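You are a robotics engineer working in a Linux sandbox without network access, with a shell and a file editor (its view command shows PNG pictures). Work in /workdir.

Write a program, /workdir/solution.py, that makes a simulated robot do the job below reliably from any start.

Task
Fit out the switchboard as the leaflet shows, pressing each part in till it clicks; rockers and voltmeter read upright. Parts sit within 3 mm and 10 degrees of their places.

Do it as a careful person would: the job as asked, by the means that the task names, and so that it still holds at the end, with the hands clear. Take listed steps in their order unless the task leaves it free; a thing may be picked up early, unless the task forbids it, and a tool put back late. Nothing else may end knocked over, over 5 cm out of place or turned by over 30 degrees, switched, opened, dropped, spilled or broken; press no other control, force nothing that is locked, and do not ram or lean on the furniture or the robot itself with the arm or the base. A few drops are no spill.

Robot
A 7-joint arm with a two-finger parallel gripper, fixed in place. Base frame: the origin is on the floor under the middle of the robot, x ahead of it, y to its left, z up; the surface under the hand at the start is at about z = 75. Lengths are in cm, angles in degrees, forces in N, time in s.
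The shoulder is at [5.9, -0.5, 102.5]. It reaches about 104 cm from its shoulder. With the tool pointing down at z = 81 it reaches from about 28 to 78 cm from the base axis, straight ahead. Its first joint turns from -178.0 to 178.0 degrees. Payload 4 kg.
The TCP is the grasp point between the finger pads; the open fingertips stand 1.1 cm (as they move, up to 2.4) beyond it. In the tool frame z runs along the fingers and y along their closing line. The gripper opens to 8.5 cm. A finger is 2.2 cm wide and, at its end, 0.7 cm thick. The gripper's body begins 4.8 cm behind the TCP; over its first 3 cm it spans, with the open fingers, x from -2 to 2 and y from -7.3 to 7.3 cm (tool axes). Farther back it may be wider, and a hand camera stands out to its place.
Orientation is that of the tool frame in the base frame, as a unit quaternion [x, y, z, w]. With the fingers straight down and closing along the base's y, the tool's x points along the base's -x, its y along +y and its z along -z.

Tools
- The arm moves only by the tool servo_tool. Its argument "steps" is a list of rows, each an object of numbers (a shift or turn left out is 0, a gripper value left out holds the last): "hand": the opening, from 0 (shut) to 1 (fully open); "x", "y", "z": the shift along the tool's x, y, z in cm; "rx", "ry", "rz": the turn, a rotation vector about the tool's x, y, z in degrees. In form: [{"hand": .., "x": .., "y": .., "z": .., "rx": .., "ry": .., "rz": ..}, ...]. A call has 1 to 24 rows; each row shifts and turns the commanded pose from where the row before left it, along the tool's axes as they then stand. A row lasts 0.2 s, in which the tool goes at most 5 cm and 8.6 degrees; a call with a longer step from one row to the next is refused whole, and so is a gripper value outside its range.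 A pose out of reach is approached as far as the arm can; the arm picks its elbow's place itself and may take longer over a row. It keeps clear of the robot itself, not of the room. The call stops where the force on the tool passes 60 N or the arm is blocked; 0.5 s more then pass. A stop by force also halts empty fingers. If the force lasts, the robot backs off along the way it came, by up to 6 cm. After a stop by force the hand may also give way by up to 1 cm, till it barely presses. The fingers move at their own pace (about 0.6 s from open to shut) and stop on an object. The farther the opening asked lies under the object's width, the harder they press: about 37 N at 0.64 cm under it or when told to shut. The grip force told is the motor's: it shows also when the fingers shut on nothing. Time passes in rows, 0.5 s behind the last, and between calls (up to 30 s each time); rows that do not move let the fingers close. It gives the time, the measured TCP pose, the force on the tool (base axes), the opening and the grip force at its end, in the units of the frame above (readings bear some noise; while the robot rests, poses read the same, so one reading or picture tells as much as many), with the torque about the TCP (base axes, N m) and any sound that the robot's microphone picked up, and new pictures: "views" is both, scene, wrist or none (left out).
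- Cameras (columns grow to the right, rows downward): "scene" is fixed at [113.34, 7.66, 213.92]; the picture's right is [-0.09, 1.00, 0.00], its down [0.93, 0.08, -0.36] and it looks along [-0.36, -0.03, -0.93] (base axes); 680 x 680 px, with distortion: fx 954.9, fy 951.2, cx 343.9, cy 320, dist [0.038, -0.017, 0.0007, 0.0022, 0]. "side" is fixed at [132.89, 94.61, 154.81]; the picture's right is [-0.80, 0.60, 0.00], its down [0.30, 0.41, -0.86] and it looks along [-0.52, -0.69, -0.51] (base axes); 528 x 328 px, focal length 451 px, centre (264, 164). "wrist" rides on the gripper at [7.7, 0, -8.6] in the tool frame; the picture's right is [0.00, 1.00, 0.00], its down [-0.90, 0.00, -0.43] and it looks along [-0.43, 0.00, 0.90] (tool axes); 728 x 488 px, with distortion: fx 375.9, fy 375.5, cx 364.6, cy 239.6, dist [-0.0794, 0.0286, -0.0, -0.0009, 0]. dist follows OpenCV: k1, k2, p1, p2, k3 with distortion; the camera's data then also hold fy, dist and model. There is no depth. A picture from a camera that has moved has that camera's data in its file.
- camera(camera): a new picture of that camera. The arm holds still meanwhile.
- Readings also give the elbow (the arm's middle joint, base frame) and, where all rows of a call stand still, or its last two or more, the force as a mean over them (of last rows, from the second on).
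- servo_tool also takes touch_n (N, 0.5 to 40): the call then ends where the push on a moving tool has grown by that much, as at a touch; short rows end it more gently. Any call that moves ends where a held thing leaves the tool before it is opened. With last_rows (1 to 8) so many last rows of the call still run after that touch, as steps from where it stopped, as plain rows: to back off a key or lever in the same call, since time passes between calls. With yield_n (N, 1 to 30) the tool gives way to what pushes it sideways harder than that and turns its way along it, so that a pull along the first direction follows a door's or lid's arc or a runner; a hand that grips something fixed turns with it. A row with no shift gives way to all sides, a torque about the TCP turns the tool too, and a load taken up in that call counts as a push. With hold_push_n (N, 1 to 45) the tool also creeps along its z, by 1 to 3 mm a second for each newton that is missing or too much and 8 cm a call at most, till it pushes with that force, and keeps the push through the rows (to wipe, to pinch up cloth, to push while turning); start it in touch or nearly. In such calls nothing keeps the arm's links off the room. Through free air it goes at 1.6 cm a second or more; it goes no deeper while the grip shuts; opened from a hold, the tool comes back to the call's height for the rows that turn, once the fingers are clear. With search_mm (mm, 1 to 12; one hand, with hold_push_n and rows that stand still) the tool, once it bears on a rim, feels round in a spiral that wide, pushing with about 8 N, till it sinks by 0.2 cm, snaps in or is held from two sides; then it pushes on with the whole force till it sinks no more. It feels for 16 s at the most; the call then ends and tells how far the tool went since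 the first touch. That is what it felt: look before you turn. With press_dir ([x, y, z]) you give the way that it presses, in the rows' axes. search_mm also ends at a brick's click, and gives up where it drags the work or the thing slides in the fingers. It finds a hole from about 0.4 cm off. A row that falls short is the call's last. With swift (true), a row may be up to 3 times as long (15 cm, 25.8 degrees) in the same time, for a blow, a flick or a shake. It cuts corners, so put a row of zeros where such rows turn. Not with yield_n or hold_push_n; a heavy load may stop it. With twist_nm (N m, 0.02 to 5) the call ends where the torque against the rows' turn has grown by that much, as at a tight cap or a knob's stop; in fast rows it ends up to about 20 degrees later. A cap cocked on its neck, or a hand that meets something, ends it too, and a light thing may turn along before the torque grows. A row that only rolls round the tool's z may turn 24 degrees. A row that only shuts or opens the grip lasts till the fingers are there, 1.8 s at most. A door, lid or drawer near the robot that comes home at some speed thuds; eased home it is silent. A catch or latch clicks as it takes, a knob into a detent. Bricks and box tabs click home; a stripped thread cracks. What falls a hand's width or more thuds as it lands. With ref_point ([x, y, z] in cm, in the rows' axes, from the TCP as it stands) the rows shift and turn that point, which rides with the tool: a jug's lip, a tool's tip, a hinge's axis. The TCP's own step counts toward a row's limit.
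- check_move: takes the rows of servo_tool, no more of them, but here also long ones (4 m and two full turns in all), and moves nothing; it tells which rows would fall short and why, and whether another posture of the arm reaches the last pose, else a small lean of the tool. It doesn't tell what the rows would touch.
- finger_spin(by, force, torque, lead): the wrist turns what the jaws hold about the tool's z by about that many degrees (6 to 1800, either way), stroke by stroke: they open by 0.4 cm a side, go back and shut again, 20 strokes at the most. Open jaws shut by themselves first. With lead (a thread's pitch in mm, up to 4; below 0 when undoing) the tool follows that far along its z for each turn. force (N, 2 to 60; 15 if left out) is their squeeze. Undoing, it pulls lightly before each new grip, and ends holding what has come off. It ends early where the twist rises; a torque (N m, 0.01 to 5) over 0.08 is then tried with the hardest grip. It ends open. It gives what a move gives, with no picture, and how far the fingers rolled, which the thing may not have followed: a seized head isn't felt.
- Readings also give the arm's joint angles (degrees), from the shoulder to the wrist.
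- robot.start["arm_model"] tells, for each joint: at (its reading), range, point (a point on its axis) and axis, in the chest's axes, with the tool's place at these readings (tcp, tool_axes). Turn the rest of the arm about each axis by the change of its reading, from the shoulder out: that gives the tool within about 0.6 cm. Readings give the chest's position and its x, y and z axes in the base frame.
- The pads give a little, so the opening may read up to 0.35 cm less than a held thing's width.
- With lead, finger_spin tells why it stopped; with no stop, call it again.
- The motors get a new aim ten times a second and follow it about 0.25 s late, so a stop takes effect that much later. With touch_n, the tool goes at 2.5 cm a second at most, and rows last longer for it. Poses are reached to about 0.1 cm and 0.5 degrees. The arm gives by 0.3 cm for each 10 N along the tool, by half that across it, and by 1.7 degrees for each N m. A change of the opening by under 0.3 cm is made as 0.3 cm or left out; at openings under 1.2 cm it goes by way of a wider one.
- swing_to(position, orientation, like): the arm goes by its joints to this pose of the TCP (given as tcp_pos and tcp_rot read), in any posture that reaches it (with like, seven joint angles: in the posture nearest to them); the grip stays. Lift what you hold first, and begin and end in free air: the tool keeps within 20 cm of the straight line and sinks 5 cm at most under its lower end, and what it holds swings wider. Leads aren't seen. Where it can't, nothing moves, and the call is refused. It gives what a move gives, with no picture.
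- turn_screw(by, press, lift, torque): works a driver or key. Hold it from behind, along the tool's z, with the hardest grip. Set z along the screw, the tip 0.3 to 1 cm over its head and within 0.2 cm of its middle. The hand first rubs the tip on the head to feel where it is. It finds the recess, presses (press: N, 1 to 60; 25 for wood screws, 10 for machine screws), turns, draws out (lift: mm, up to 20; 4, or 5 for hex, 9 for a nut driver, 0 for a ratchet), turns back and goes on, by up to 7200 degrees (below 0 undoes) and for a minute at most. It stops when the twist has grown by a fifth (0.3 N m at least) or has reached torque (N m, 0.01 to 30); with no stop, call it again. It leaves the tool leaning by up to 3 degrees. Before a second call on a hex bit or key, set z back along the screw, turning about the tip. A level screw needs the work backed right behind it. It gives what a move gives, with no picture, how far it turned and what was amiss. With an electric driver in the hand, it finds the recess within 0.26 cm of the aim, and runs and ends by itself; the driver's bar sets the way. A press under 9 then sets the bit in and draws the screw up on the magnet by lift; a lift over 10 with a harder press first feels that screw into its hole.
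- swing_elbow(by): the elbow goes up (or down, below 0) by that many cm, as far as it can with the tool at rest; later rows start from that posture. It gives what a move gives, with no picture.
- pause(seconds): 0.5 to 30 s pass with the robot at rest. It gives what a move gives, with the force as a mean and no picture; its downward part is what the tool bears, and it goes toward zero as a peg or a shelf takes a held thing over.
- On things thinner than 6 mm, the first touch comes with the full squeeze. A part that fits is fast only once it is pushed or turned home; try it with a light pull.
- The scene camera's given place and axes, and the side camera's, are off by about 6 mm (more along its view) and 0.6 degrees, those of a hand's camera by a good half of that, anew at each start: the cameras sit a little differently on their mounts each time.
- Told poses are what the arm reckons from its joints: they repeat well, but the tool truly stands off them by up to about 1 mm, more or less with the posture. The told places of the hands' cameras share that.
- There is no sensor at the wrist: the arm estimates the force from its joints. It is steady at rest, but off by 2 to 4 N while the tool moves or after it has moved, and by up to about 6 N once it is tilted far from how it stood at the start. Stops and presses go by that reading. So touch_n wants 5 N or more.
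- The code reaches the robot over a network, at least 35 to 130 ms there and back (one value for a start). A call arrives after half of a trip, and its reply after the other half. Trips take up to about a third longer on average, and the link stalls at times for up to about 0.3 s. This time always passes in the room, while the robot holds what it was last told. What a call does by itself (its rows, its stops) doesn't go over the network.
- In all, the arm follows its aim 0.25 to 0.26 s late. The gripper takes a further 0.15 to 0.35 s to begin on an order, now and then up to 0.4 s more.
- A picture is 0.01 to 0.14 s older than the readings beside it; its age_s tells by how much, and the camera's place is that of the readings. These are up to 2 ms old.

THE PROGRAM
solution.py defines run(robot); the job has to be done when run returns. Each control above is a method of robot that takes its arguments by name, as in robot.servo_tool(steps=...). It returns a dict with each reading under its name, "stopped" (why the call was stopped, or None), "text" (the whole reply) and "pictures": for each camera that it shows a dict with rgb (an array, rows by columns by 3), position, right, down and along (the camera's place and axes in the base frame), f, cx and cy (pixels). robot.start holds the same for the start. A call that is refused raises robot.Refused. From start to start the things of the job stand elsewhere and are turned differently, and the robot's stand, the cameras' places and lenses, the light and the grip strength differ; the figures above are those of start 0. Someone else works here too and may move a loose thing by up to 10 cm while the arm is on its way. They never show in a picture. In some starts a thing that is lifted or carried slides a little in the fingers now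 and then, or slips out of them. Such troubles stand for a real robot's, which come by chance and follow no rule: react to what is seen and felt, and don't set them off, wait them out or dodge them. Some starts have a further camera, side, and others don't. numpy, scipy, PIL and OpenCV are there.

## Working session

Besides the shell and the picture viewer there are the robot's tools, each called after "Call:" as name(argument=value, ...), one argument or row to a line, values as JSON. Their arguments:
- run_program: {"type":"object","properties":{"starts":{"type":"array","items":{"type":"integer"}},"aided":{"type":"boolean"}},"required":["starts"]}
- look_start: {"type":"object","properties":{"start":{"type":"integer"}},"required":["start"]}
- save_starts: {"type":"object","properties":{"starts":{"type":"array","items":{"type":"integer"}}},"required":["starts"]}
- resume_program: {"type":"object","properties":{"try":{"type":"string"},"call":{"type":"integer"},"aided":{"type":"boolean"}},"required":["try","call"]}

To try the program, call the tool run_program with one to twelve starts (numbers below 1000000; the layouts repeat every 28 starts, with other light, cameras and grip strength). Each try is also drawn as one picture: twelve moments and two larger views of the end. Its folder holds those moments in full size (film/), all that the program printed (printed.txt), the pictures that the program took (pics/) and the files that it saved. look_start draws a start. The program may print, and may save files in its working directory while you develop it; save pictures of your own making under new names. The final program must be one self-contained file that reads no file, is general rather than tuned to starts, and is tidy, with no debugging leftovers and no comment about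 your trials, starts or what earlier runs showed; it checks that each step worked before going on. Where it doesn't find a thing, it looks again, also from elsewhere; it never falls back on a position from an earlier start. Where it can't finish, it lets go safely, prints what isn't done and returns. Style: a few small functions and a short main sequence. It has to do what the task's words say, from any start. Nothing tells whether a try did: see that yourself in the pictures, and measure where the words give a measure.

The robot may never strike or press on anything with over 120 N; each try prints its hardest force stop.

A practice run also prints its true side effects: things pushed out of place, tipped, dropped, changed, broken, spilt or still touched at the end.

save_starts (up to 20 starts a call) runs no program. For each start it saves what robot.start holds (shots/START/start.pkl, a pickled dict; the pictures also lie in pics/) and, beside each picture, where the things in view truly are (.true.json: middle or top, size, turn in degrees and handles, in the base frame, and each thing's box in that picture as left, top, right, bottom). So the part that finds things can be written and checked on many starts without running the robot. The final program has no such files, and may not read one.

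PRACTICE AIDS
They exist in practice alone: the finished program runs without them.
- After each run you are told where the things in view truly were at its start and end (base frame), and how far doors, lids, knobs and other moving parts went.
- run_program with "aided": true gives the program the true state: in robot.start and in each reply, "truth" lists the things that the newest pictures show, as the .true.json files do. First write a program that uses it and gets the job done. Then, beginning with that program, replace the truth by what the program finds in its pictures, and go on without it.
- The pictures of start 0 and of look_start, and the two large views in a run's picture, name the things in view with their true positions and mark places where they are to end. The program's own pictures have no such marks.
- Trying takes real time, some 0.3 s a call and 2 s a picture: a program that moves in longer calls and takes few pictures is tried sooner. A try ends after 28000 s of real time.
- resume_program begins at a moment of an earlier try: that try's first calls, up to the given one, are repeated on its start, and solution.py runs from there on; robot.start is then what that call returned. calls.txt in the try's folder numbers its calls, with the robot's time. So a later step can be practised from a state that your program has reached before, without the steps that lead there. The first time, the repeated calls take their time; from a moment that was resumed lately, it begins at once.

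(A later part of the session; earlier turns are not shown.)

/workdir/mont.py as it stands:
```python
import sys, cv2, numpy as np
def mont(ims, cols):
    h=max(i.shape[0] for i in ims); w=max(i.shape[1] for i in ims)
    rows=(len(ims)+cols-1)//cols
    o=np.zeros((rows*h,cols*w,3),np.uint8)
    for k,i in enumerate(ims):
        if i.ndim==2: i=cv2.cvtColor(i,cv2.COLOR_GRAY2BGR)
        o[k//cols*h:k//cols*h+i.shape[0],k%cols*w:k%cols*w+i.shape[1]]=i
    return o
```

Call:
run_program(
  starts=[0],
  aided=true,
)

```text
start 0: the program ran to its end; ended at 44 s after 13 calls; force stops 0; side effects: none; picture: runs/003_start0/film.png
truly, at the start (base frame, cm): switchboard case middle [63.0, 2.5, 77.3], turned -7.0 degrees; round voltmeter middle [61.1, -27.0, 77.4], turned -101.0 degrees; black power outlet middle [59.6, -34.7, 77.4], turned -148.0 degrees; red outlet cap middle [69.7, -18.0, 76.8], turned -98.0 degrees; green rocker middle [52.4, -24.8, 77.1], turned -107.0 degrees; white rocker middle [50.9, -30.2, 77.1], turned 79.0 degrees; blue rocker middle [51.7, -13.9, 76.8], turned 110.0 degrees; red rocker middle [61.9, -19.2, 77.1], turned -153.0 degrees; yellow rocker middle [47.4, -35.1, 77.1], turned 88.0 degrees; orange breaker middle [57.3, 34.8, 77.5], turned 90.0 degrees; orange breaker middle [57.3, 26.0, 77.5], turned 90.0 degrees; red breaker middle [57.3, 21.6, 77.5], turned 90.0 degrees; red breaker middle [57.3, 39.2, 77.5], turned 90.0 degrees; blue breaker middle [57.3, 30.4, 77.5], turned 90.0 degrees; clear breaker cover middle [48.8, 30.4, 77.3], turned 90.0 degrees; switchboard leaflet middle [32.3, -1.3, 88.3], turned 92.0 degrees
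truly, at the end (base frame, cm): switchboard case middle [63.0, 2.5, 77.3], turned -7.0 degrees; round voltmeter middle [61.1, -27.0, 77.4], turned -101.0 degrees; black power outlet middle [59.6, -34.7, 77.4], turned -148.0 degrees; red outlet cap middle [69.7, -18.0, 76.8], turned -98.0 degrees; green rocker middle [52.4, -24.8, 77.1], turned -107.0 degrees; white rocker middle [50.9, -30.2, 77.1], turned 79.0 degrees; blue rocker middle [51.7, -13.9, 76.8], turned 110.0 degrees; red rocker middle [61.9, -19.2, 77.1], turned -153.0 degrees; yellow rocker middle [47.4, -35.1, 77.1], turned 88.0 degrees; orange breaker middle [57.3, 34.8, 77.5], turned 90.0 degrees; orange breaker middle [57.3, 26.0, 77.5], turned 90.0 degrees; red breaker middle [57.3, 21.6, 77.5], turned 90.0 degrees; red breaker middle [57.3, 39.2, 77.5], turned 90.0 degrees; blue breaker middle [57.3, 30.4, 77.5], turned 90.0 degrees; clear breaker cover middle [48.8, 30.4, 77.3], turned 90.0 degrees; switchboard leaflet middle [32.3, -1.3, 88.3], turned 92.0 degrees
refused it found no way there; nothing moved
clock: 16.6
tcp_pos: [59.23, -25.98, 88.9]
tcp_rot: [-0.002, 0.975, 0.0, -0.221]
contact_force: [-1.5, 1.1, 0.1]
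ft_torque: [-0.11, -0.01, 0.06]
finger_gap: 8.51
grasp_force: 0.2
joint angles: [-17.6, 72.2, 31.0, 16.2, -17.2, 116.5, -150.6]
elbow: [44.11, -12.81, 115.1]
chest position: [-0.02, 0.0, 102.49]
chest axes: [[1.0, 0.0, 0.0], [0.0, 1.0, 0.0], [0.0, 0.0, 1.0]]
clock: 32.5
tcp_pos: [58.09, 29.94, 88.88]
tcp_rot: [0.0, 0.976, 0.002, -0.219]
contact_force: [-1.4, -1.0, 1.1]
ft_torque: [-0.02, -0.08, -0.12]
finger_gap: 8.51
grasp_force: 0.0
joint angles: [23.9, 74.9, -8.3, 9.3, -4.0, 118.5, 151.1]
elbow: [43.31, 15.91, 113.52]
chest position: [-0.02, 0.0, 102.49]
chest axes: [[1.0, 0.0, 0.0], [0.0, 1.0, 0.0], [0.0, 0.0, 1.0]]
clock: 40.5
tcp_pos: [47.57, -0.33, 107.08]
tcp_rot: [0.98, 0.009, -0.2, 0.012]
contact_force: [-1.8, -0.2, 0.7]
ft_torque: [0.08, 0.0, -0.04]
finger_gap: 8.51
grasp_force: 0.1
joint angles: [8.7, 32.3, 16.0, 63.0, -4.6, 108.6, 7.1]
elbow: [28.39, 2.8, 138.02]
chest position: [-0.02, 0.0, 102.49]
chest axes: [[1.0, 0.0, 0.0], [0.0, 1.0, 0.0], [0.0, 0.0, 1.0]]
clock: 42.4
tcp_pos: [39.58, -7.99, 101.02]
tcp_rot: [0.98, -0.001, -0.199, -0.001]
contact_force: [-2.0, -0.9, -0.5]
ft_torque: [0.11, 0.02, -0.1]
finger_gap: 8.51
grasp_force: 0.1
joint angles: [-10.2, 23.9, 0.0, 87.4, 3.8, 91.3, 9.4]
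elbow: [22.69, -3.48, 140.89]
chest position: [-0.02, 0.0, 102.49]
chest axes: [[1.0, 0.0, 0.0], [0.0, 1.0, 0.0], [0.0, 0.0, 1.0]]
clock: 44.1
tcp_pos: [39.56, 8.08, 101.01]
tcp_rot: [0.98, -0.001, -0.198, 0.0]
contact_force: [-1.0, -0.2, 0.1]
ft_torque: [0.05, -0.03, 0.02]
finger_gap: 8.51
grasp_force: 0.0
joint angles: [9.8, 23.8, -0.1, 87.5, -3.8, 91.2, -9.3]
elbow: [22.8, 2.4, 140.99]
chest position: [-0.02, 0.0, 102.49]
chest axes: [[1.0, 0.0001, 0.0], [-0.0001, 1.0, 0.0], [0.0, 0.0, 1.0]]
```

```bash
cd /workdir; ls runs/003_start0 runs/003_start0/pics; cat runs/003_start0/calls.txt
```

```text
runs/003_start0:
calls.txt
film
film.png
pics
printed.txt
solution.py

runs/003_start0/pics:
000_scene.json
000_scene.png
000_side.json
000_side.png
000_wrist.json
000_wrist.png
003_scene.json
003_scene.png
006_wrist.json
006_wrist.png
009_wrist.json
009_wrist.png
012_wrist.json
012_wrist.png
014_wrist.json
014_wrist.png
016_wrist.json
016_wrist.png
1 1.0 s servo_tool
2 1.1 s camera
3 16.6 s swing_to
4 16.6 s camera
5 32.5 s swing_to
6 32.5 s camera
7 40.5 s swing_to
8 40.5 s camera
9 42.4 s swing_to
10 42.4 s camera
11 44.1 s swing_to
12 44.1 s camera
```

```bash
cd /workdir; python3 -c "
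from mont import *
ims=[cv2.resize(cv2.imread(f'runs/003_start0/pics/{n}_wrist.png'),None,fx=1.4,fy=1.4,interpolation=cv2.INTER_CUBIC) for n in ['006','009','014','016']]
cv2.imwrite('v/a.png',mont(ims,2))"
```

```text
(no output)
```

View /workdir/v/a.png

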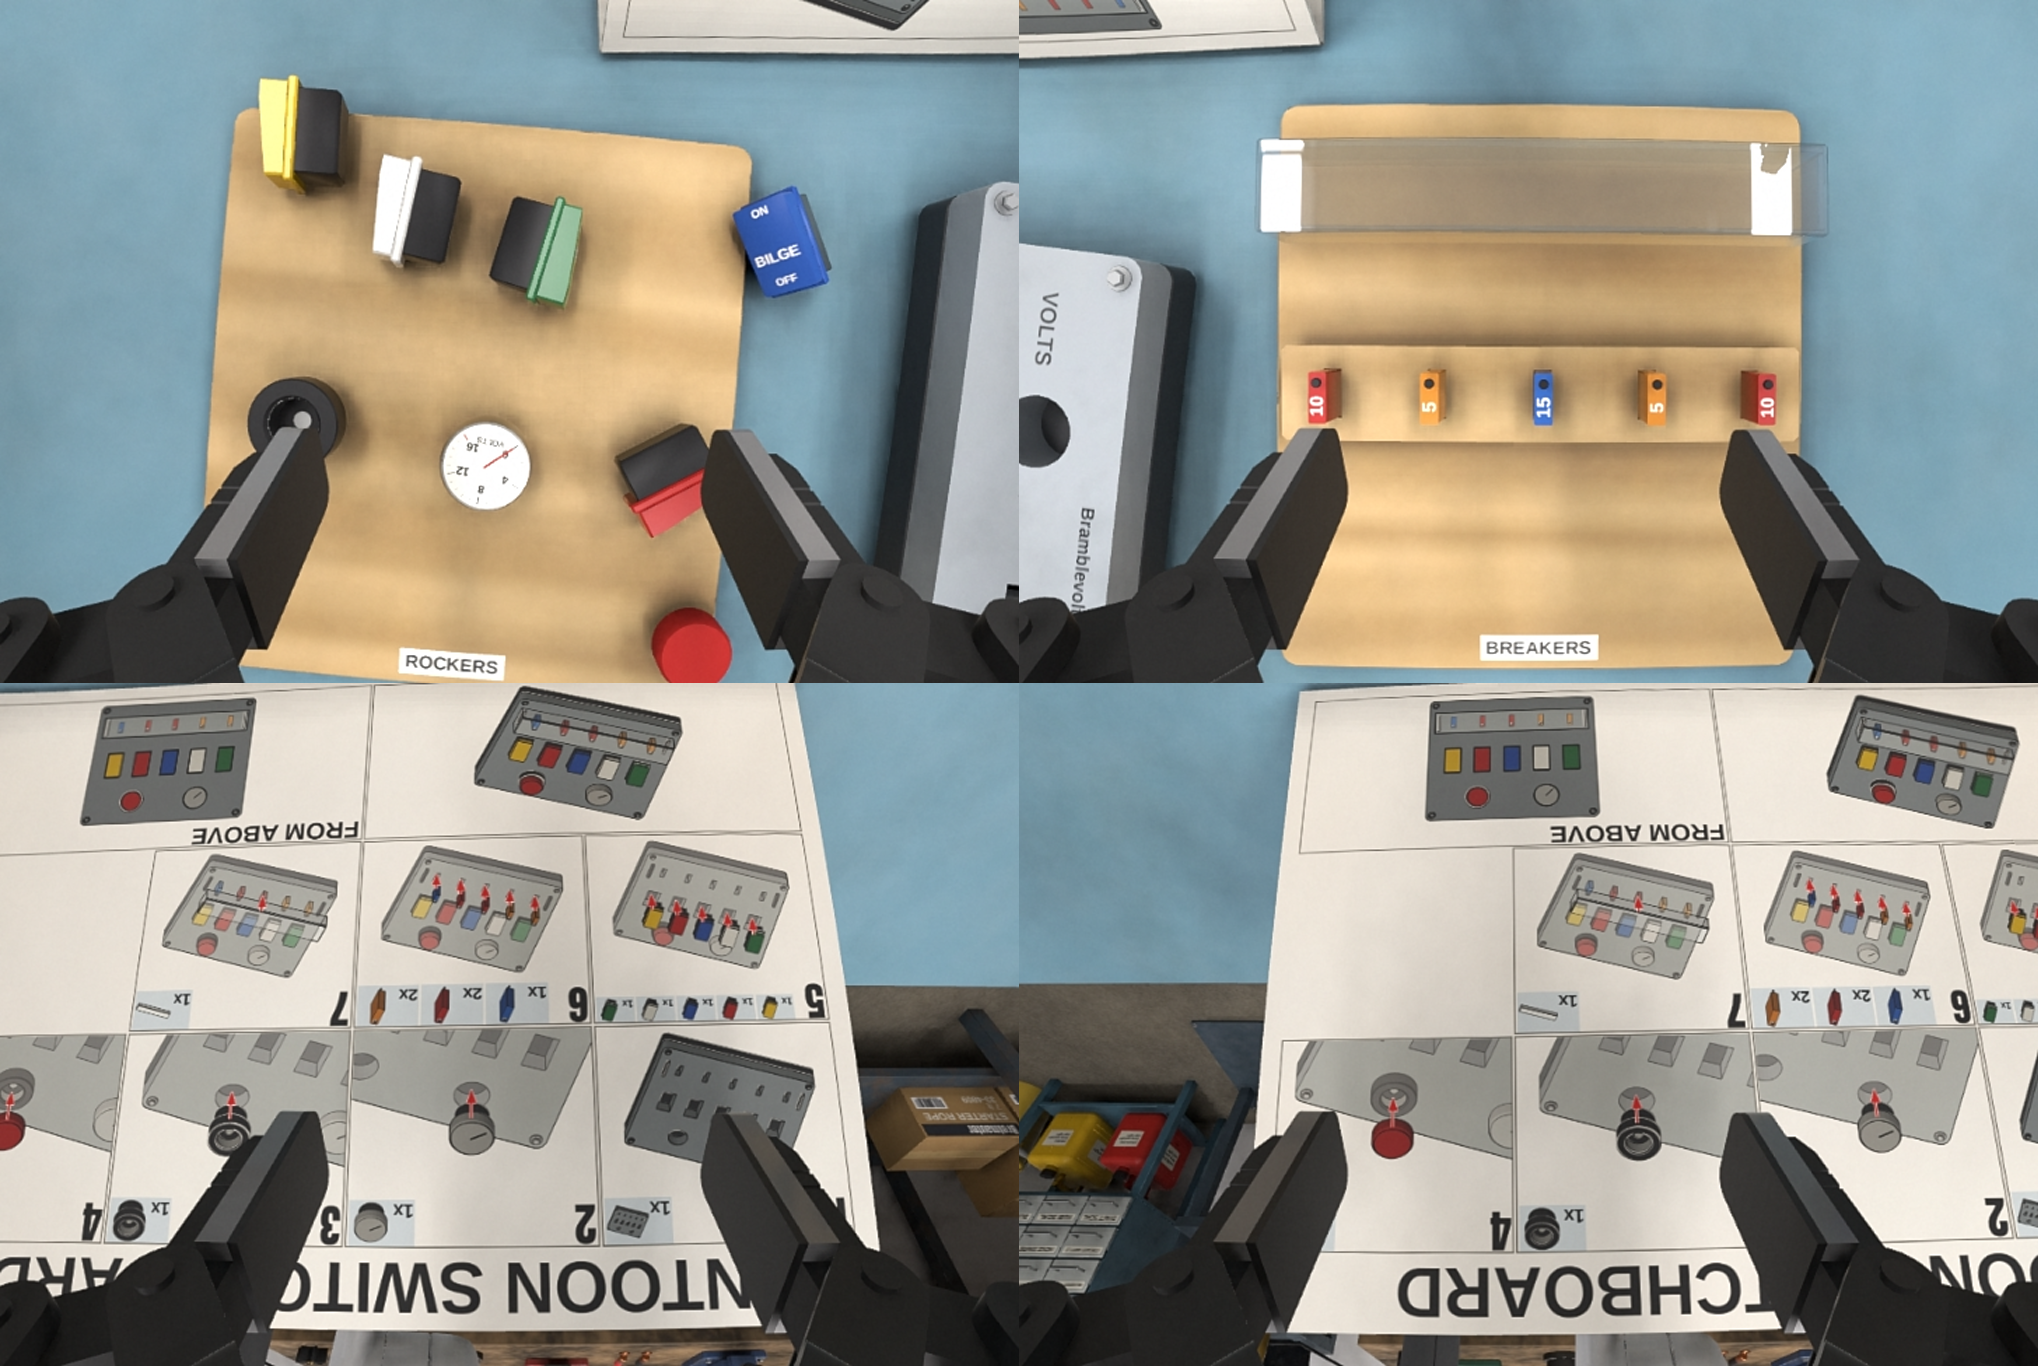

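```bash
cd /workdir; cat > geo.py <<'E'
import numpy as np, cv2, json, pickle
def proj(p,P):
    P=np.asarray(P,float); d=P-np.asarray(p['position'])
    z=d@np.asarray(p['along']); x=d@np.asarray(p['right'])/z; y=d@np.asarray(p['down'])/z
    k1,k2,p1,p2,k3=p.get('dist',[0]*5)
    r=x*x+y*y; g=1+k1*r+k2*r*r+k3*r**3
    xd=x*g+2*p1*x*y+p2*(r+2*x*x); yd=y*g+p1*(r+2*y*y)+2*p2*x*y
    return np.stack([p['f']*xd+p['cx'],p.get('fy',p['f'])*yd+p['cy']],-1)
def ortho(p,c,ex,ey,w,h,s):
    u,v=np.meshgrid((np.arange(int(w*s))+.5)/s-w/2,(np.arange(int(h*s))+.5)/s-h/2)
    P=np.asarray(c)+u[...,None]*np.asarray(ex)+v[...,None]*np.asarray(ey)
    q=proj(p,P).astype(np.float32)
    return cv2.remap(p['rgb'],q[...,0],q[...,1],cv2.INTER_CUBIC)
def load(path):
    p=json.load(open(path+'.json')); p['rgb']=cv2.imread(path+'.png')[...,::-1].copy()
    for k in ('position','right','down','along'): p[k]=np.array(p[k],float)
    return p
def truth(s):
    T={}
    for c in ['scene','wrist','side']:
        try:
            for t in json.load(open(f'/workdir/shots/{s}/pics/000_{c}.true.json'))['things']: T[(t['name'],tuple(t['centre']))]=t
        except Exception: pass
    return list(T.values())
E
python3 -c "
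from geo import *; from mont import *
ims=[];im2=[]
for s in range(28):
    p=load(f'shots/{s}/pics/000_scene'); T={t['name']:t for t in truth(s)}
    c=T['switchboard case']; a=np.radians(c['yaw'])
    ex=np.array([np.cos(a),np.sin(a),0]); ey=np.array([np.sin(a),-np.cos(a),0])
    i=ortho(p,[*c['centre'][:2],79.5],ex,ey,28,24,10)[...,::-1].copy(); cv2.putText(i,str(s),(2,14),0,.5,(0,255,255),1); ims.append(i)
cv2.imwrite('v/a.png',mont(ims,7))
ims=[]
for s in range(28):
    p=load(f'shots/{s}/pics/000_scene'); T={t['name']:t for t in truth(s)}
    if 'switchboard leaflet' not in T: ims.append(np.zeros((10,10,3),np.uint8)); continue
    c=T['switchboard leaflet']; a=np.radians(c['yaw'])
    ex=np.array([np.cos(a),np.sin(a),0]); f=np.array([np.sin(a),-np.cos(a),0])
    ey=f*np.sin(np.radians(30))+np.array([0,0,-np.cos(np.radians(30))])
    i=ortho(p,np.array(c['centre'])+ey*6,ex,ey,42,22,7)[...,::-1].copy(); cv2.putText(i,str(s),(2,14),0,.5,(0,0,255),1); ims.append(i)
cv2.imwrite('v/b.png',mont(ims,6))
"
```

```text
(no output)
```

View /workdir/v/a.png

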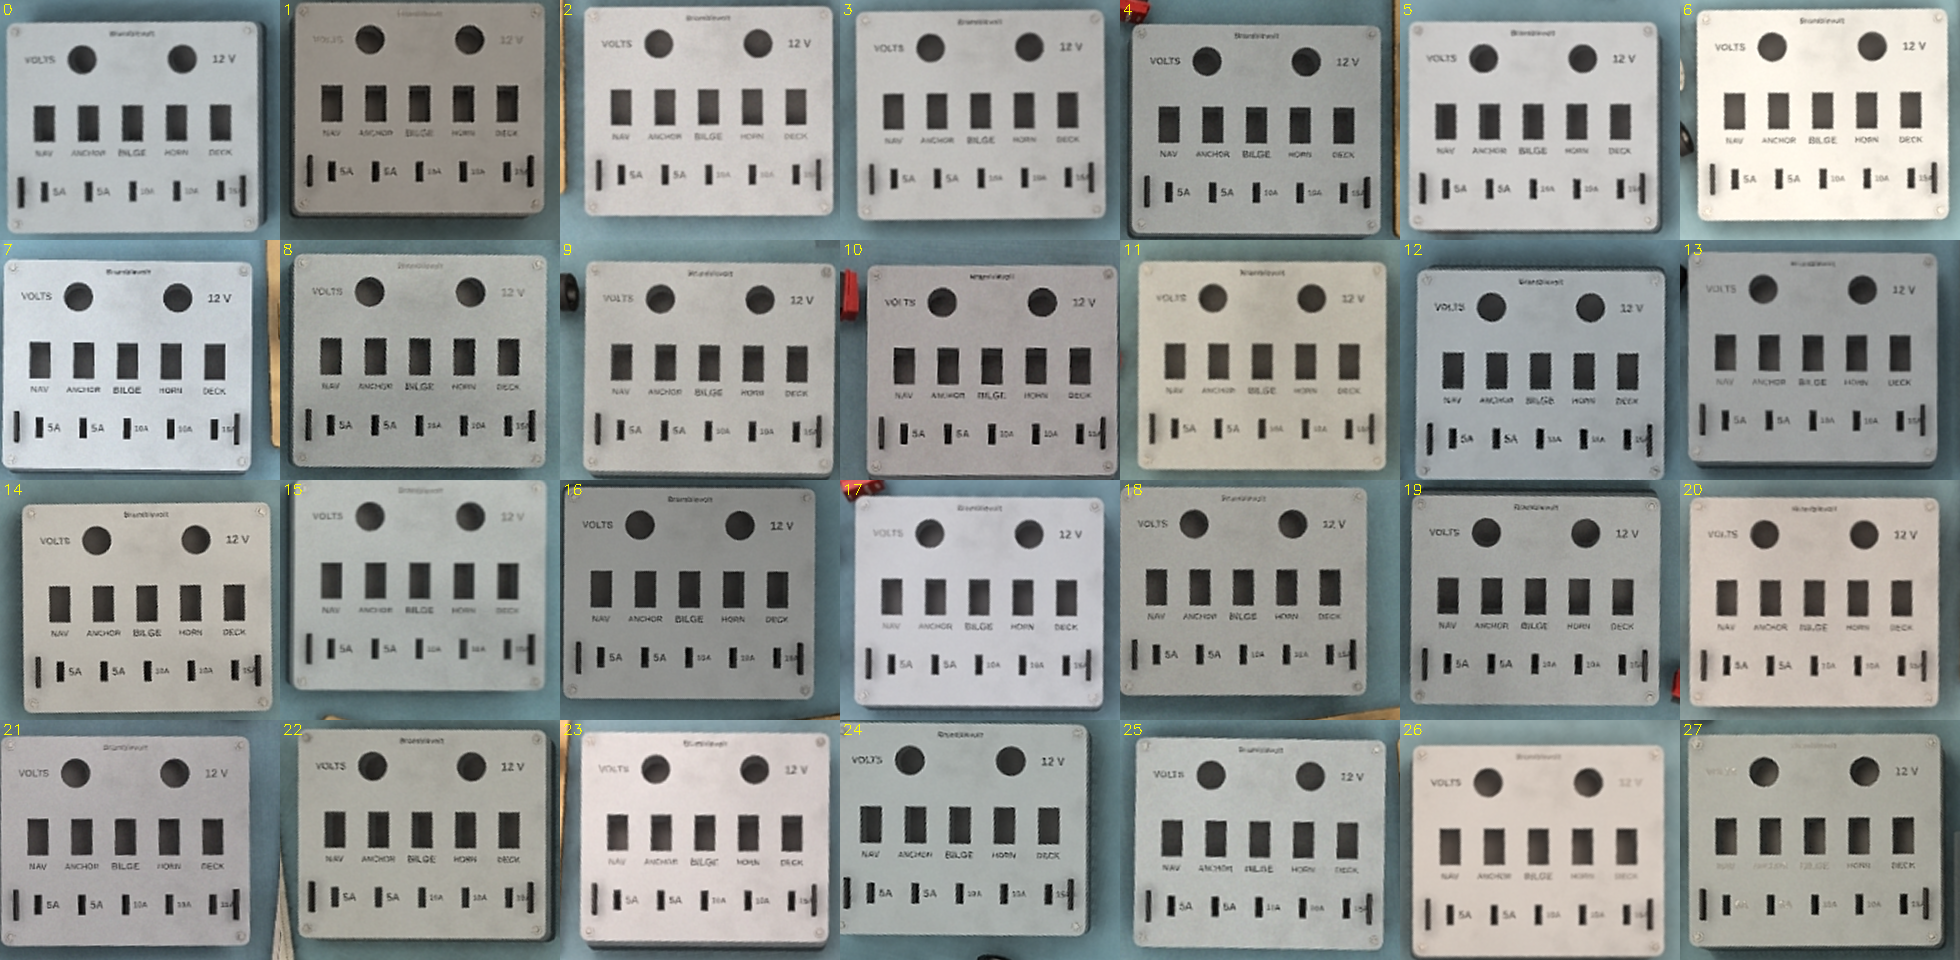

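View /workdir/v/b.png

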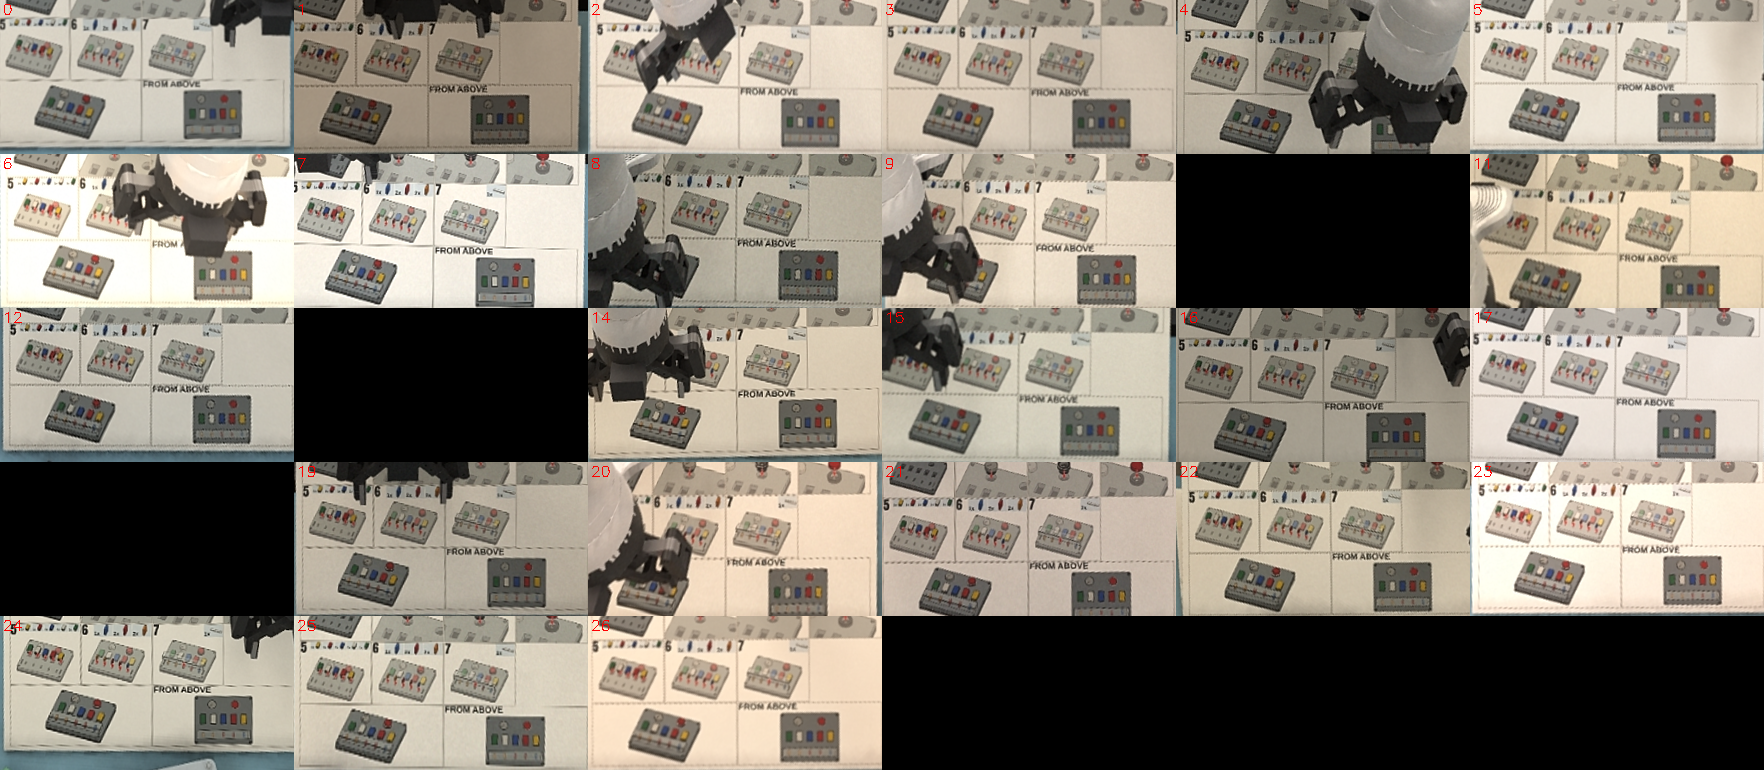

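```bash
cd /workdir; python3 -c "
from mont import *
ims=[]
for s in [10,13,18,27,21,24]:
    i=cv2.imread(f'shots/{s}/pics/000_scene.png'); cv2.putText(i,str(s),(5,25),0,1,(0,255,255),2); ims.append(i)
cv2.imwrite(f'v/a.png',mont(ims,3))
"; python3 -c "
import json
for s in range(28):
    p=json.load(open(f'/workdir/shots/{s}/pics/000_scene.json')); w=json.load(open(f'/workdir/shots/{s}/pics/000_wrist.json'))
    import cv2
    print(s,p['position'],p['along'],p['f'],cv2.imread(f'/workdir/shots/{s}/pics/000_scene.png').shape[:2],'|',w['f'],w['cx'],w['cy'],w.get('dist'),w['along'])
"
```

```text
0 [113.34, 7.66, 213.92] [-0.3616, -0.0319, -0.9318] 954.9 (680, 680) | 375.9 364.6 239.6 [-0.0794, 0.0286, -0.0, -0.0009, 0] [0.4311, -0.0001, -0.9022]
1 [93.69, 10.7, 181.52] [-0.2721, -0.2288, -0.9347] 622.1 (680, 680) | 375.9 364.6 239.6 [-0.0794, 0.0286, -0.0, -0.0009, 0] [0.4314, -0.0034, -0.9022]
2 [52.95, -40.53, 183.94] [0.0023, -0.1463, -0.9892] 677.1 (680, 680) | 375.9 364.6 239.6 [-0.0794, 0.0286, -0.0, -0.0009, 0] [0.4323, 0.0005, -0.9017]
3 [48.64, -57.23, 181.14] [0.0189, 0.141, -0.9898] 622.1 (680, 680) | 375.9 364.6 239.6 [-0.0794, 0.0286, -0.0, -0.0009, 0] [0.431, 0.0023, -0.9024]
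4 [89.28, -29.08, 175.35] [-0.2218, 0.2864, -0.9321] 694.8 (680, 680) | 375.9 364.6 239.6 [-0.0794, 0.0286, -0.0, -0.0009, 0] [0.4326, 0.0009, -0.9016]
5 [61.05, -88.28, 183.32] [-0.1099, 0.3295, -0.9377] 684.9 (680, 680) | 375.9 364.6 239.6 [-0.0794, 0.0286, -0.0, -0.0009, 0] [0.4319, -0.0005, -0.902]
6 [69.79, -1.76, 186.02] [-0.0441, 0.1301, -0.9905] 743.7 (680, 680) | 375.9 364.6 239.6 [-0.0794, 0.0286, -0.0, -0.0009, 0] [0.4302, -0.0009, -0.9028]
7 [90.26, -5.91, 184.96] [-0.198, 0.0057, -0.9802] 721.8 (680, 680) | 375.9 364.6 239.6 [-0.0794, 0.0286, -0.0, -0.0009, 0] [0.4302, 0.0003, -0.9027]
8 [90.81, 15.38, 180.77] [-0.2867, -0.0859, -0.9542] 662.6 (680, 680) | 375.9 364.6 239.6 [-0.0794, 0.0286, -0.0, -0.0009, 0] [0.4313, 0.0005, -0.9022]
9 [95.63, 11.87, 178.37] [-0.3531, -0.0835, -0.9318] 701.0 (680, 680) | 375.9 364.6 239.6 [-0.0794, 0.0286, -0.0, -0.0009, 0] [0.4309, 0.0008, -0.9024]
10 [112.72, -15.86, 211.3] [-0.3966, 0.0251, -0.9177] 898.1 (680, 680) | 375.9 364.6 239.6 [-0.0794, 0.0286, -0.0, -0.0009, 0] [0.4315, -0.0016, -0.9021]
11 [67.97, -0.6, 183.94] [-0.033, -0.0722, -0.9968] 619.3 (680, 680) | 375.9 364.6 239.6 [-0.0794, 0.0286, -0.0, -0.0009, 0] [0.4293, 0.0017, -0.9032]
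12 [88.22, -21.77, 184.14] [-0.2401, 0.1659, -0.9565] 621.7 (680, 680) | 375.9 364.6 239.6 [-0.0794, 0.0286, -0.0, -0.0009, 0] [0.4301, -0.0001, -0.9029]
13 [73.87, -67.79, 181.81] [-0.2288, 0.2114, -0.9502] 712.2 (680, 680) | 375.9 364.6 239.6 [-0.0794, 0.0286, -0.0, -0.0009, 0] [0.4302, -0.001, -0.9028]
14 [82.35, 2.17, 182.83] [-0.1677, 0.0178, -0.9857] 706.1 (680, 680) | 375.9 364.6 239.6 [-0.0794, 0.0286, -0.0, -0.0009, 0] [0.4296, 0.0004, -0.9031]
15 [102.16, 3.35, 178.16] [-0.3815, -0.1059, -0.9183] 679.8 (680, 680) | 375.9 364.6 239.6 [-0.0794, 0.0286, -0.0, -0.0009, 0] [0.4312, 0.0006, -0.9022]
16 [85.63, -24.2, 180.66] [-0.2016, 0.2271, -0.9528] 721.4 (680, 680) | 375.9 364.6 239.6 [-0.0794, 0.0286, -0.0, -0.0009, 0] [0.4314, 0.0005, -0.9021]
17 [76.41, -61.76, 179.44] [-0.2987, 0.0814, -0.9509] 674.3 (680, 680) | 375.9 364.6 239.6 [-0.0794, 0.0286, -0.0, -0.0009, 0] [0.4298, 0.0011, -0.9029]
18 [73.11, -70.21, 178.71] [-0.2334, 0.1985, -0.9519] 658.3 (680, 680) | 375.9 364.6 239.6 [-0.0794, 0.0286, -0.0, -0.0009, 0] [0.4314, -0.0007, -0.9022]
19 [103.09, 6.31, 180.66] [-0.377, 0.0474, -0.925] 743.1 (680, 680) | 375.9 364.6 239.6 [-0.0794, 0.0286, -0.0, -0.0009, 0] [0.4304, -0.0006, -0.9026]
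20 [66.96, 12.89, 187.88] [-0.0085, -0.0502, -0.9987] 664.5 (680, 680) | 375.9 364.6 239.6 [-0.0794, 0.0286, -0.0, -0.0009, 0] [0.4296, -0.0003, -0.903]
21 [59.2, -66.08, 179.0] [-0.252, 0.172, -0.9523] 719.1 (680, 680) | 375.9 364.6 239.6 [-0.0794, 0.0286, -0.0, -0.0009, 0] [0.4308, 0.0016, -0.9024]
22 [53.94, -102.21, 212.02] [-0.0595, 0.3772, -0.9242] 925.3 (680, 680) | 375.9 364.6 239.6 [-0.0794, 0.0286, -0.0, -0.0009, 0] [0.4324, 0.0007, -0.9018]
23 [79.49, -72.2, 175.53] [-0.3468, 0.2346, -0.9081] 660.5 (680, 680) | 375.9 364.6 239.6 [-0.0794, 0.0286, -0.0, -0.0009, 0] [0.428, 0.0025, -0.9038]
24 [86.91, -2.45, 189.44] [-0.182, 0.0107, -0.9832] 724.6 (680, 680) | 375.9 364.6 239.6 [-0.0794, 0.0286, -0.0, -0.0009, 0] [0.4317, -0.0001, -0.902]
25 [69.24, -0.32, 185.02] [-0.0302, 0.0001, -0.9995] 626.7 (680, 680) | 375.9 364.6 239.6 [-0.0794, 0.0286, -0.0, -0.0009, 0] [0.4312, -0.0003, -0.9023]
26 [86.95, -37.34, 175.33] [-0.3312, 0.0242, -0.9432] 599.6 (680, 680) | 375.9 364.6 239.6 [-0.0794, 0.0286, -0.0, -0.0009, 0] [0.43, 0.0018, -0.9028]
27 [83.84, 19.36, 175.75] [-0.2933, -0.1573, -0.943] 635.2 (680, 680) | 375.9 364.6 239.6 [-0.0794, 0.0286, -0.0, -0.0009, 0] [0.4298, 0.0003, -0.9029]
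```

View /workdir/v/a.png

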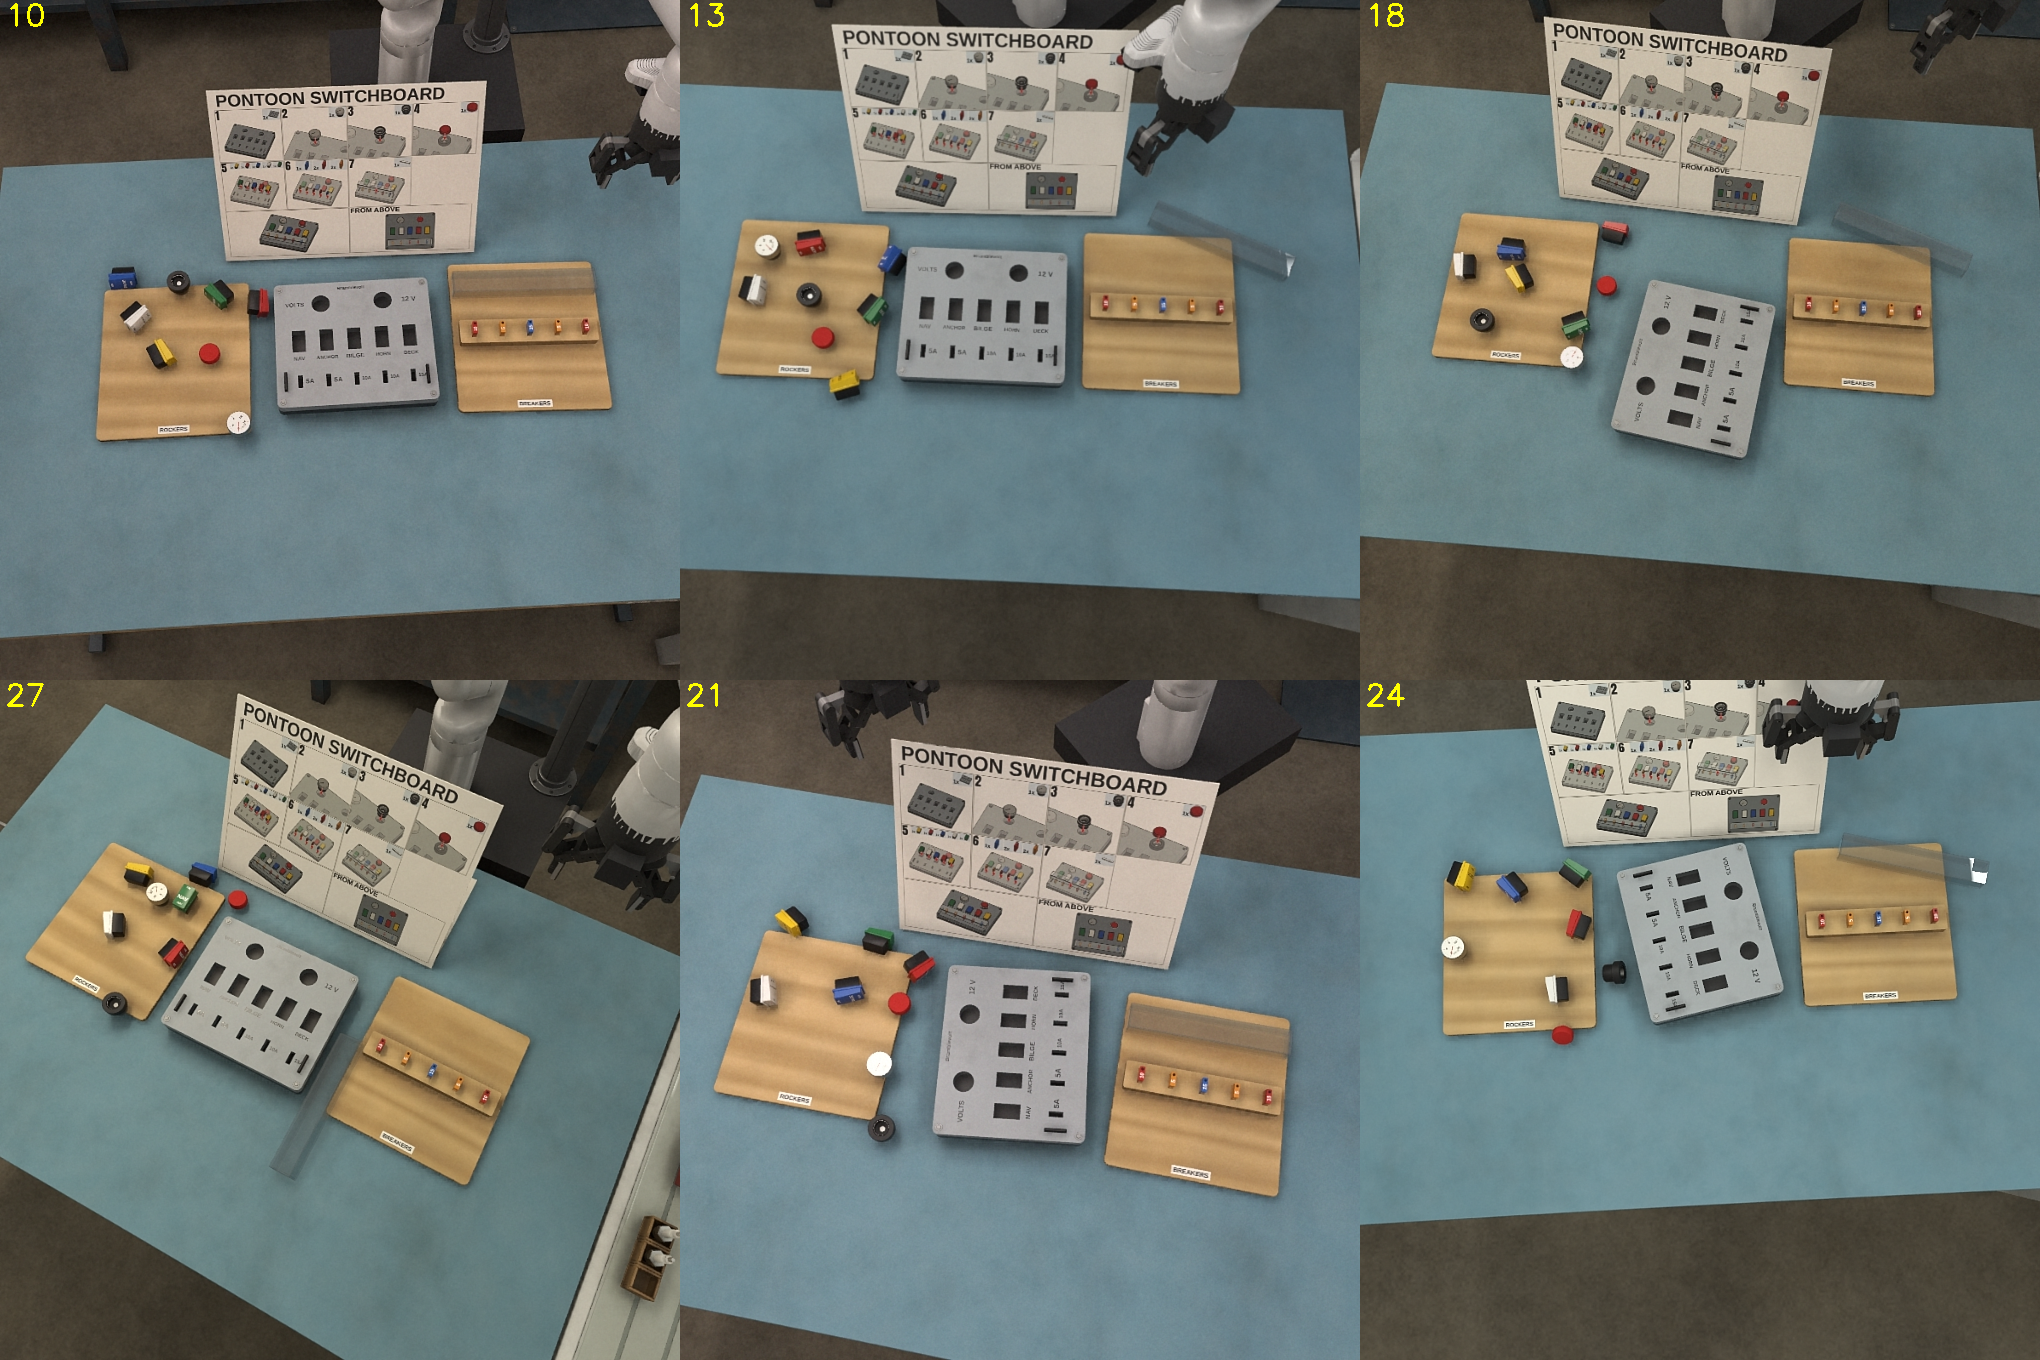

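```bash
cd /workdir
python3 -c "
import pickle,numpy as np
from scipy.spatial.transform import Rotation as Rot
np.set_printoptions(precision=3,suppress=True)
for s in (0,2,21):
    st=pickle.load(open(f'shots/{s}/start.pkl','rb')); m=st['arm_model']
    T=np.eye(4);P=[];A=[]
    for q,p,a in zip(m['at'],m['point'],m['axis']):
        P.append(T[:3,:3]@p+T[:3,3]);A.append(T[:3,:3]@a)
        R=Rot.from_rotvec(np.array(a)*np.radians(-q)).as_matrix(); M=np.eye(4);M[:3,:3]=R;M[:3,3]=p-R@p
        T=T@M
    print(st['joint angles']);print(np.hstack([P,A]));print(T[:3,:3]@m['tcp']+T[:3,3]);print(T[:3,:3]@np.array(m['tool_axes']).T)
"
```

```text
[-11.9, 21.2, -48.9, 85.1, 16.0, 80.9, 142.4]
[[  6.      0.    -12.84    0.      0.      1.   ]
 [  6.002  -0.541   0.      0.      1.      0.   ]
 [  6.004  -1.175  21.042  -0.      0.     -1.   ]
 [  5.998  -0.536  42.078  -0.      1.     -0.   ]
 [  5.997   0.108  62.93    0.     -0.     -1.   ]
 [  5.999   0.126  73.514  -0.      1.     -0.   ]
 [  5.992   0.146  90.264   0.     -0.     -1.   ]]
[  5.995   0.15  104.464]
[[-1.  0. -0.]
 [-0. -1.  0.]
 [-0.  0.  1.]]
[-59.7, 16.5, 0.5, 89.1, -0.2, 74.4, -119.7]
[[  6.      0.    -12.84    0.      0.      1.   ]
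 [  6.001  -0.533  -0.      0.      1.      0.   ]
 [  5.998  -1.178  21.041  -0.     -0.     -1.   ]
 [  5.999  -0.542  42.075  -0.      1.      0.   ]
 [  6.      0.099  62.917  -0.      0.     -1.   ]
 [  6.005   0.117  73.512  -0.      1.      0.   ]
 [  6.005   0.13   90.252  -0.      0.     -1.   ]]
[  6.01    0.125 104.462]
[[-1.  0.  0.]
 [-0. -1. -0.]
 [ 0. -0.  1.]]
[-82.1, 22.1, 23.1, 80.0, -8.6, 79.6, -74.8]
[[  6.      0.    -12.84    0.      0.      1.   ]
 [  5.996  -0.535   0.      0.      1.      0.   ]
 [  6.003  -1.175  21.037  -0.     -0.     -1.   ]
 [  5.998  -0.535  42.074   0.      1.      0.   ]
 [  5.996   0.099  62.923   0.      0.     -1.   ]
 [  5.996   0.117  73.515   0.      1.     -0.   ]
 [  5.993   0.132  90.265  -0.     -0.     -1.   ]]
[  5.996   0.131 104.465]
[[-1. -0.  0.]
 [ 0. -1.  0.]
 [ 0.  0.  1.]]
```

```bash
cd /workdir; mkdir -p dev; cat > dev/base.py <<'E'
import pickle, time
import cv2
import numpy as np
from scipy.spatial.transform import Rotation as Rot
np.set_printoptions(precision=2, suppress=True, linewidth=150)
SHOULDER = np.array([6.0, 0.0, 102.5])
UPPER, FORE, HAND = 42.08, 31.43, 30.95
UP = np.array([0., 0., 1.])
def unit(v): v = np.asarray(v, float); return v / np.linalg.norm(v)
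def turn(axis, deg): return Rot.from_rotvec(np.radians(deg) * np.asarray(axis, float)).as_matrix()
def pose(p=(0, 0, 0), R=np.eye(3)):
    T = np.eye(4); T[:3, :3] = R; T[:3, 3] = p; return T
def apply(T, P): return np.asarray(P, float) @ T[:3, :3].T + T[:3, 3]
inv = np.linalg.inv
def shifted(T, d): return pose(T[:3, 3] + np.asarray(d, float), T[:3, :3])
def down(yaw, tilt=0):
    return turn(UP, yaw) @ turn([0, 1, 0], -tilt) @ np.diag([1., -1, -1])
def joints(T):
    w = T[:3, 3] - HAND * T[:3, 2] - SHOULDER
    d = np.linalg.norm(w)
    q1 = np.degrees(np.arctan2(w[1], w[0]))
    q4 = np.degrees(np.arccos(np.clip((d * d - UPPER**2 - FORE**2) / (2 * UPPER * FORE), -1, 1)))
    q2 = np.degrees(np.arccos(w[2] / d) - np.arctan2(FORE * np.sin(np.radians(q4)), UPPER + FORE * np.cos(np.radians(q4))))
    M = (turn(UP, q1) @ turn([0, 1, 0], q2 + q4)).T @ T[:3, :3] @ np.diag([-1., -1, 1])
    a, b, c = Rot.from_matrix(M).as_euler('ZYZ', degrees=True)
    return np.array([q1, q2, 0, q4, -a, b, -c])
class Arm:
    def __init__(s, robot): s.robot = robot; s.r = robot.start; s.pics = []
    @property
    def T(s): return pose(s.r['tcp_pos'], Rot.from_quat(s.r['tcp_rot']).as_matrix())
    def rows(s, A, B, step=4.5, deg=8, hand=None):
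        D = inv(A) @ B; rv = Rot.from_matrix(D[:3, :3]).as_rotvec(degrees=True)
        n = int(max(1, np.ceil(np.linalg.norm(D[:3, 3]) / step), np.ceil(np.linalg.norm(rv) / deg)))
        out = []
        for k in range(n):
            d = Rot.from_rotvec(rv * k / n, degrees=True).as_matrix().T @ D[:3, 3] / n
            row = dict(zip(('x', 'y', 'z', 'rx', 'ry', 'rz'), map(float, [*d, *(rv / n)])))
            if hand is not None: row['hand'] = hand
            out.append(row)
        return out
    def line(s, B, step=4.5, hand=None, **kw):
        rows = s.rows(s.T, B, step, hand=hand)
        for i in range(0, len(rows), 24):
            s.r = s.robot.servo_tool(steps=rows[i:i + 24], **kw)
            if s.r['stopped']: print('stopped', s.r['stopped']); break
        return s.r
    def swing(s, B):
        s.r = s.robot.swing_to(position=B[:3, 3].tolist(), orientation=Rot.from_matrix(B[:3, :3]).as_quat().tolist(), like=joints(B).tolist())
    def grip(s, gap):
        s.r = s.robot.servo_tool(steps=[{'hand': float(np.clip(gap / 8.5, 0, 1))}]); return s.r
    def snap(s, cam='wrist'):
        r = s.robot.camera(camera=cam); p = r['pictures'][cam]; p['tool'] = s.T; p['gap'] = s.r['finger_gap']; p['truth'] = r.get('truth'); s.pics.append(p); return p
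    def err(s, B):
        D = inv(s.T) @ B; return B[:3, 3] - s.T[:3, 3], Rot.from_matrix(D[:3, :3]).as_rotvec(degrees=True)
    def save(s, name='pics.pkl'): pickle.dump(s.pics, open(name, 'wb'))
def view(target, yaw, tilt, dist, off=0):
    R = down(yaw, tilt)
    along = R @ unit([-.4311 + off, 0, .9022])
    return pose(np.asarray(target) - dist * along - R @ [7.7, 0, -8.6], R)
E
cat > dev/e1.py <<'E'
def run(robot):
    a=Arm(robot); t0=time.time()
    a.line(shifted(a.T,[0,0,6]))
    B=pose([52,0,105],down(0,0)); print(joints(B)); a.swing(B); print(a.r['joint angles'],a.r['clock'],a.err(B),time.time()-t0)
    def shot(B):
        a.line(B); print(joints(B),a.r['joint angles'],a.r['clock'],*a.err(B),round(time.time()-t0,1)); a.snap()
    c=[63,2.5,79.5]
    for yaw in (0,60,120,60,0,-60,-120,-60): shot(view(c,yaw,20,27,.2))
    for d in ([0,-6,0],[0,6,0],[6,-6,0],[6,6,0],[-6,-6,0],[-6,6,0]): shot(view(np.add(c,d),0,25,17,.2))
    shot(pose([55,-25,95],down(0,0)))
    for p in ([52.4,-24.8,77.1],[61.1,-27,77.4],[59.6,-34.7,77.4],[69.7,-18,76.8]):
        for yaw,tilt in ((-20,25),(-20,0),(70,0),(0,0),(-110,0)):
            shot(view(p,yaw,tilt,18,.1))
    shot(pose([55,-25,95],down(0,0)))
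    shot(pose([55,30,95],down(0,0)))
    for p in ([57.3,30.4,78],[48.8,40,77.3]):
        for yaw,tilt in ((0,25),(0,0),(90,-10),(0,0),(-90,-10)):
            shot(view(p,yaw,tilt,18,.1))
    print(a.pics[-1]['truth'][:3])
    a.save()
E
cat dev/base.py dev/e1.py > solution.py
```

```text
(no output)
```

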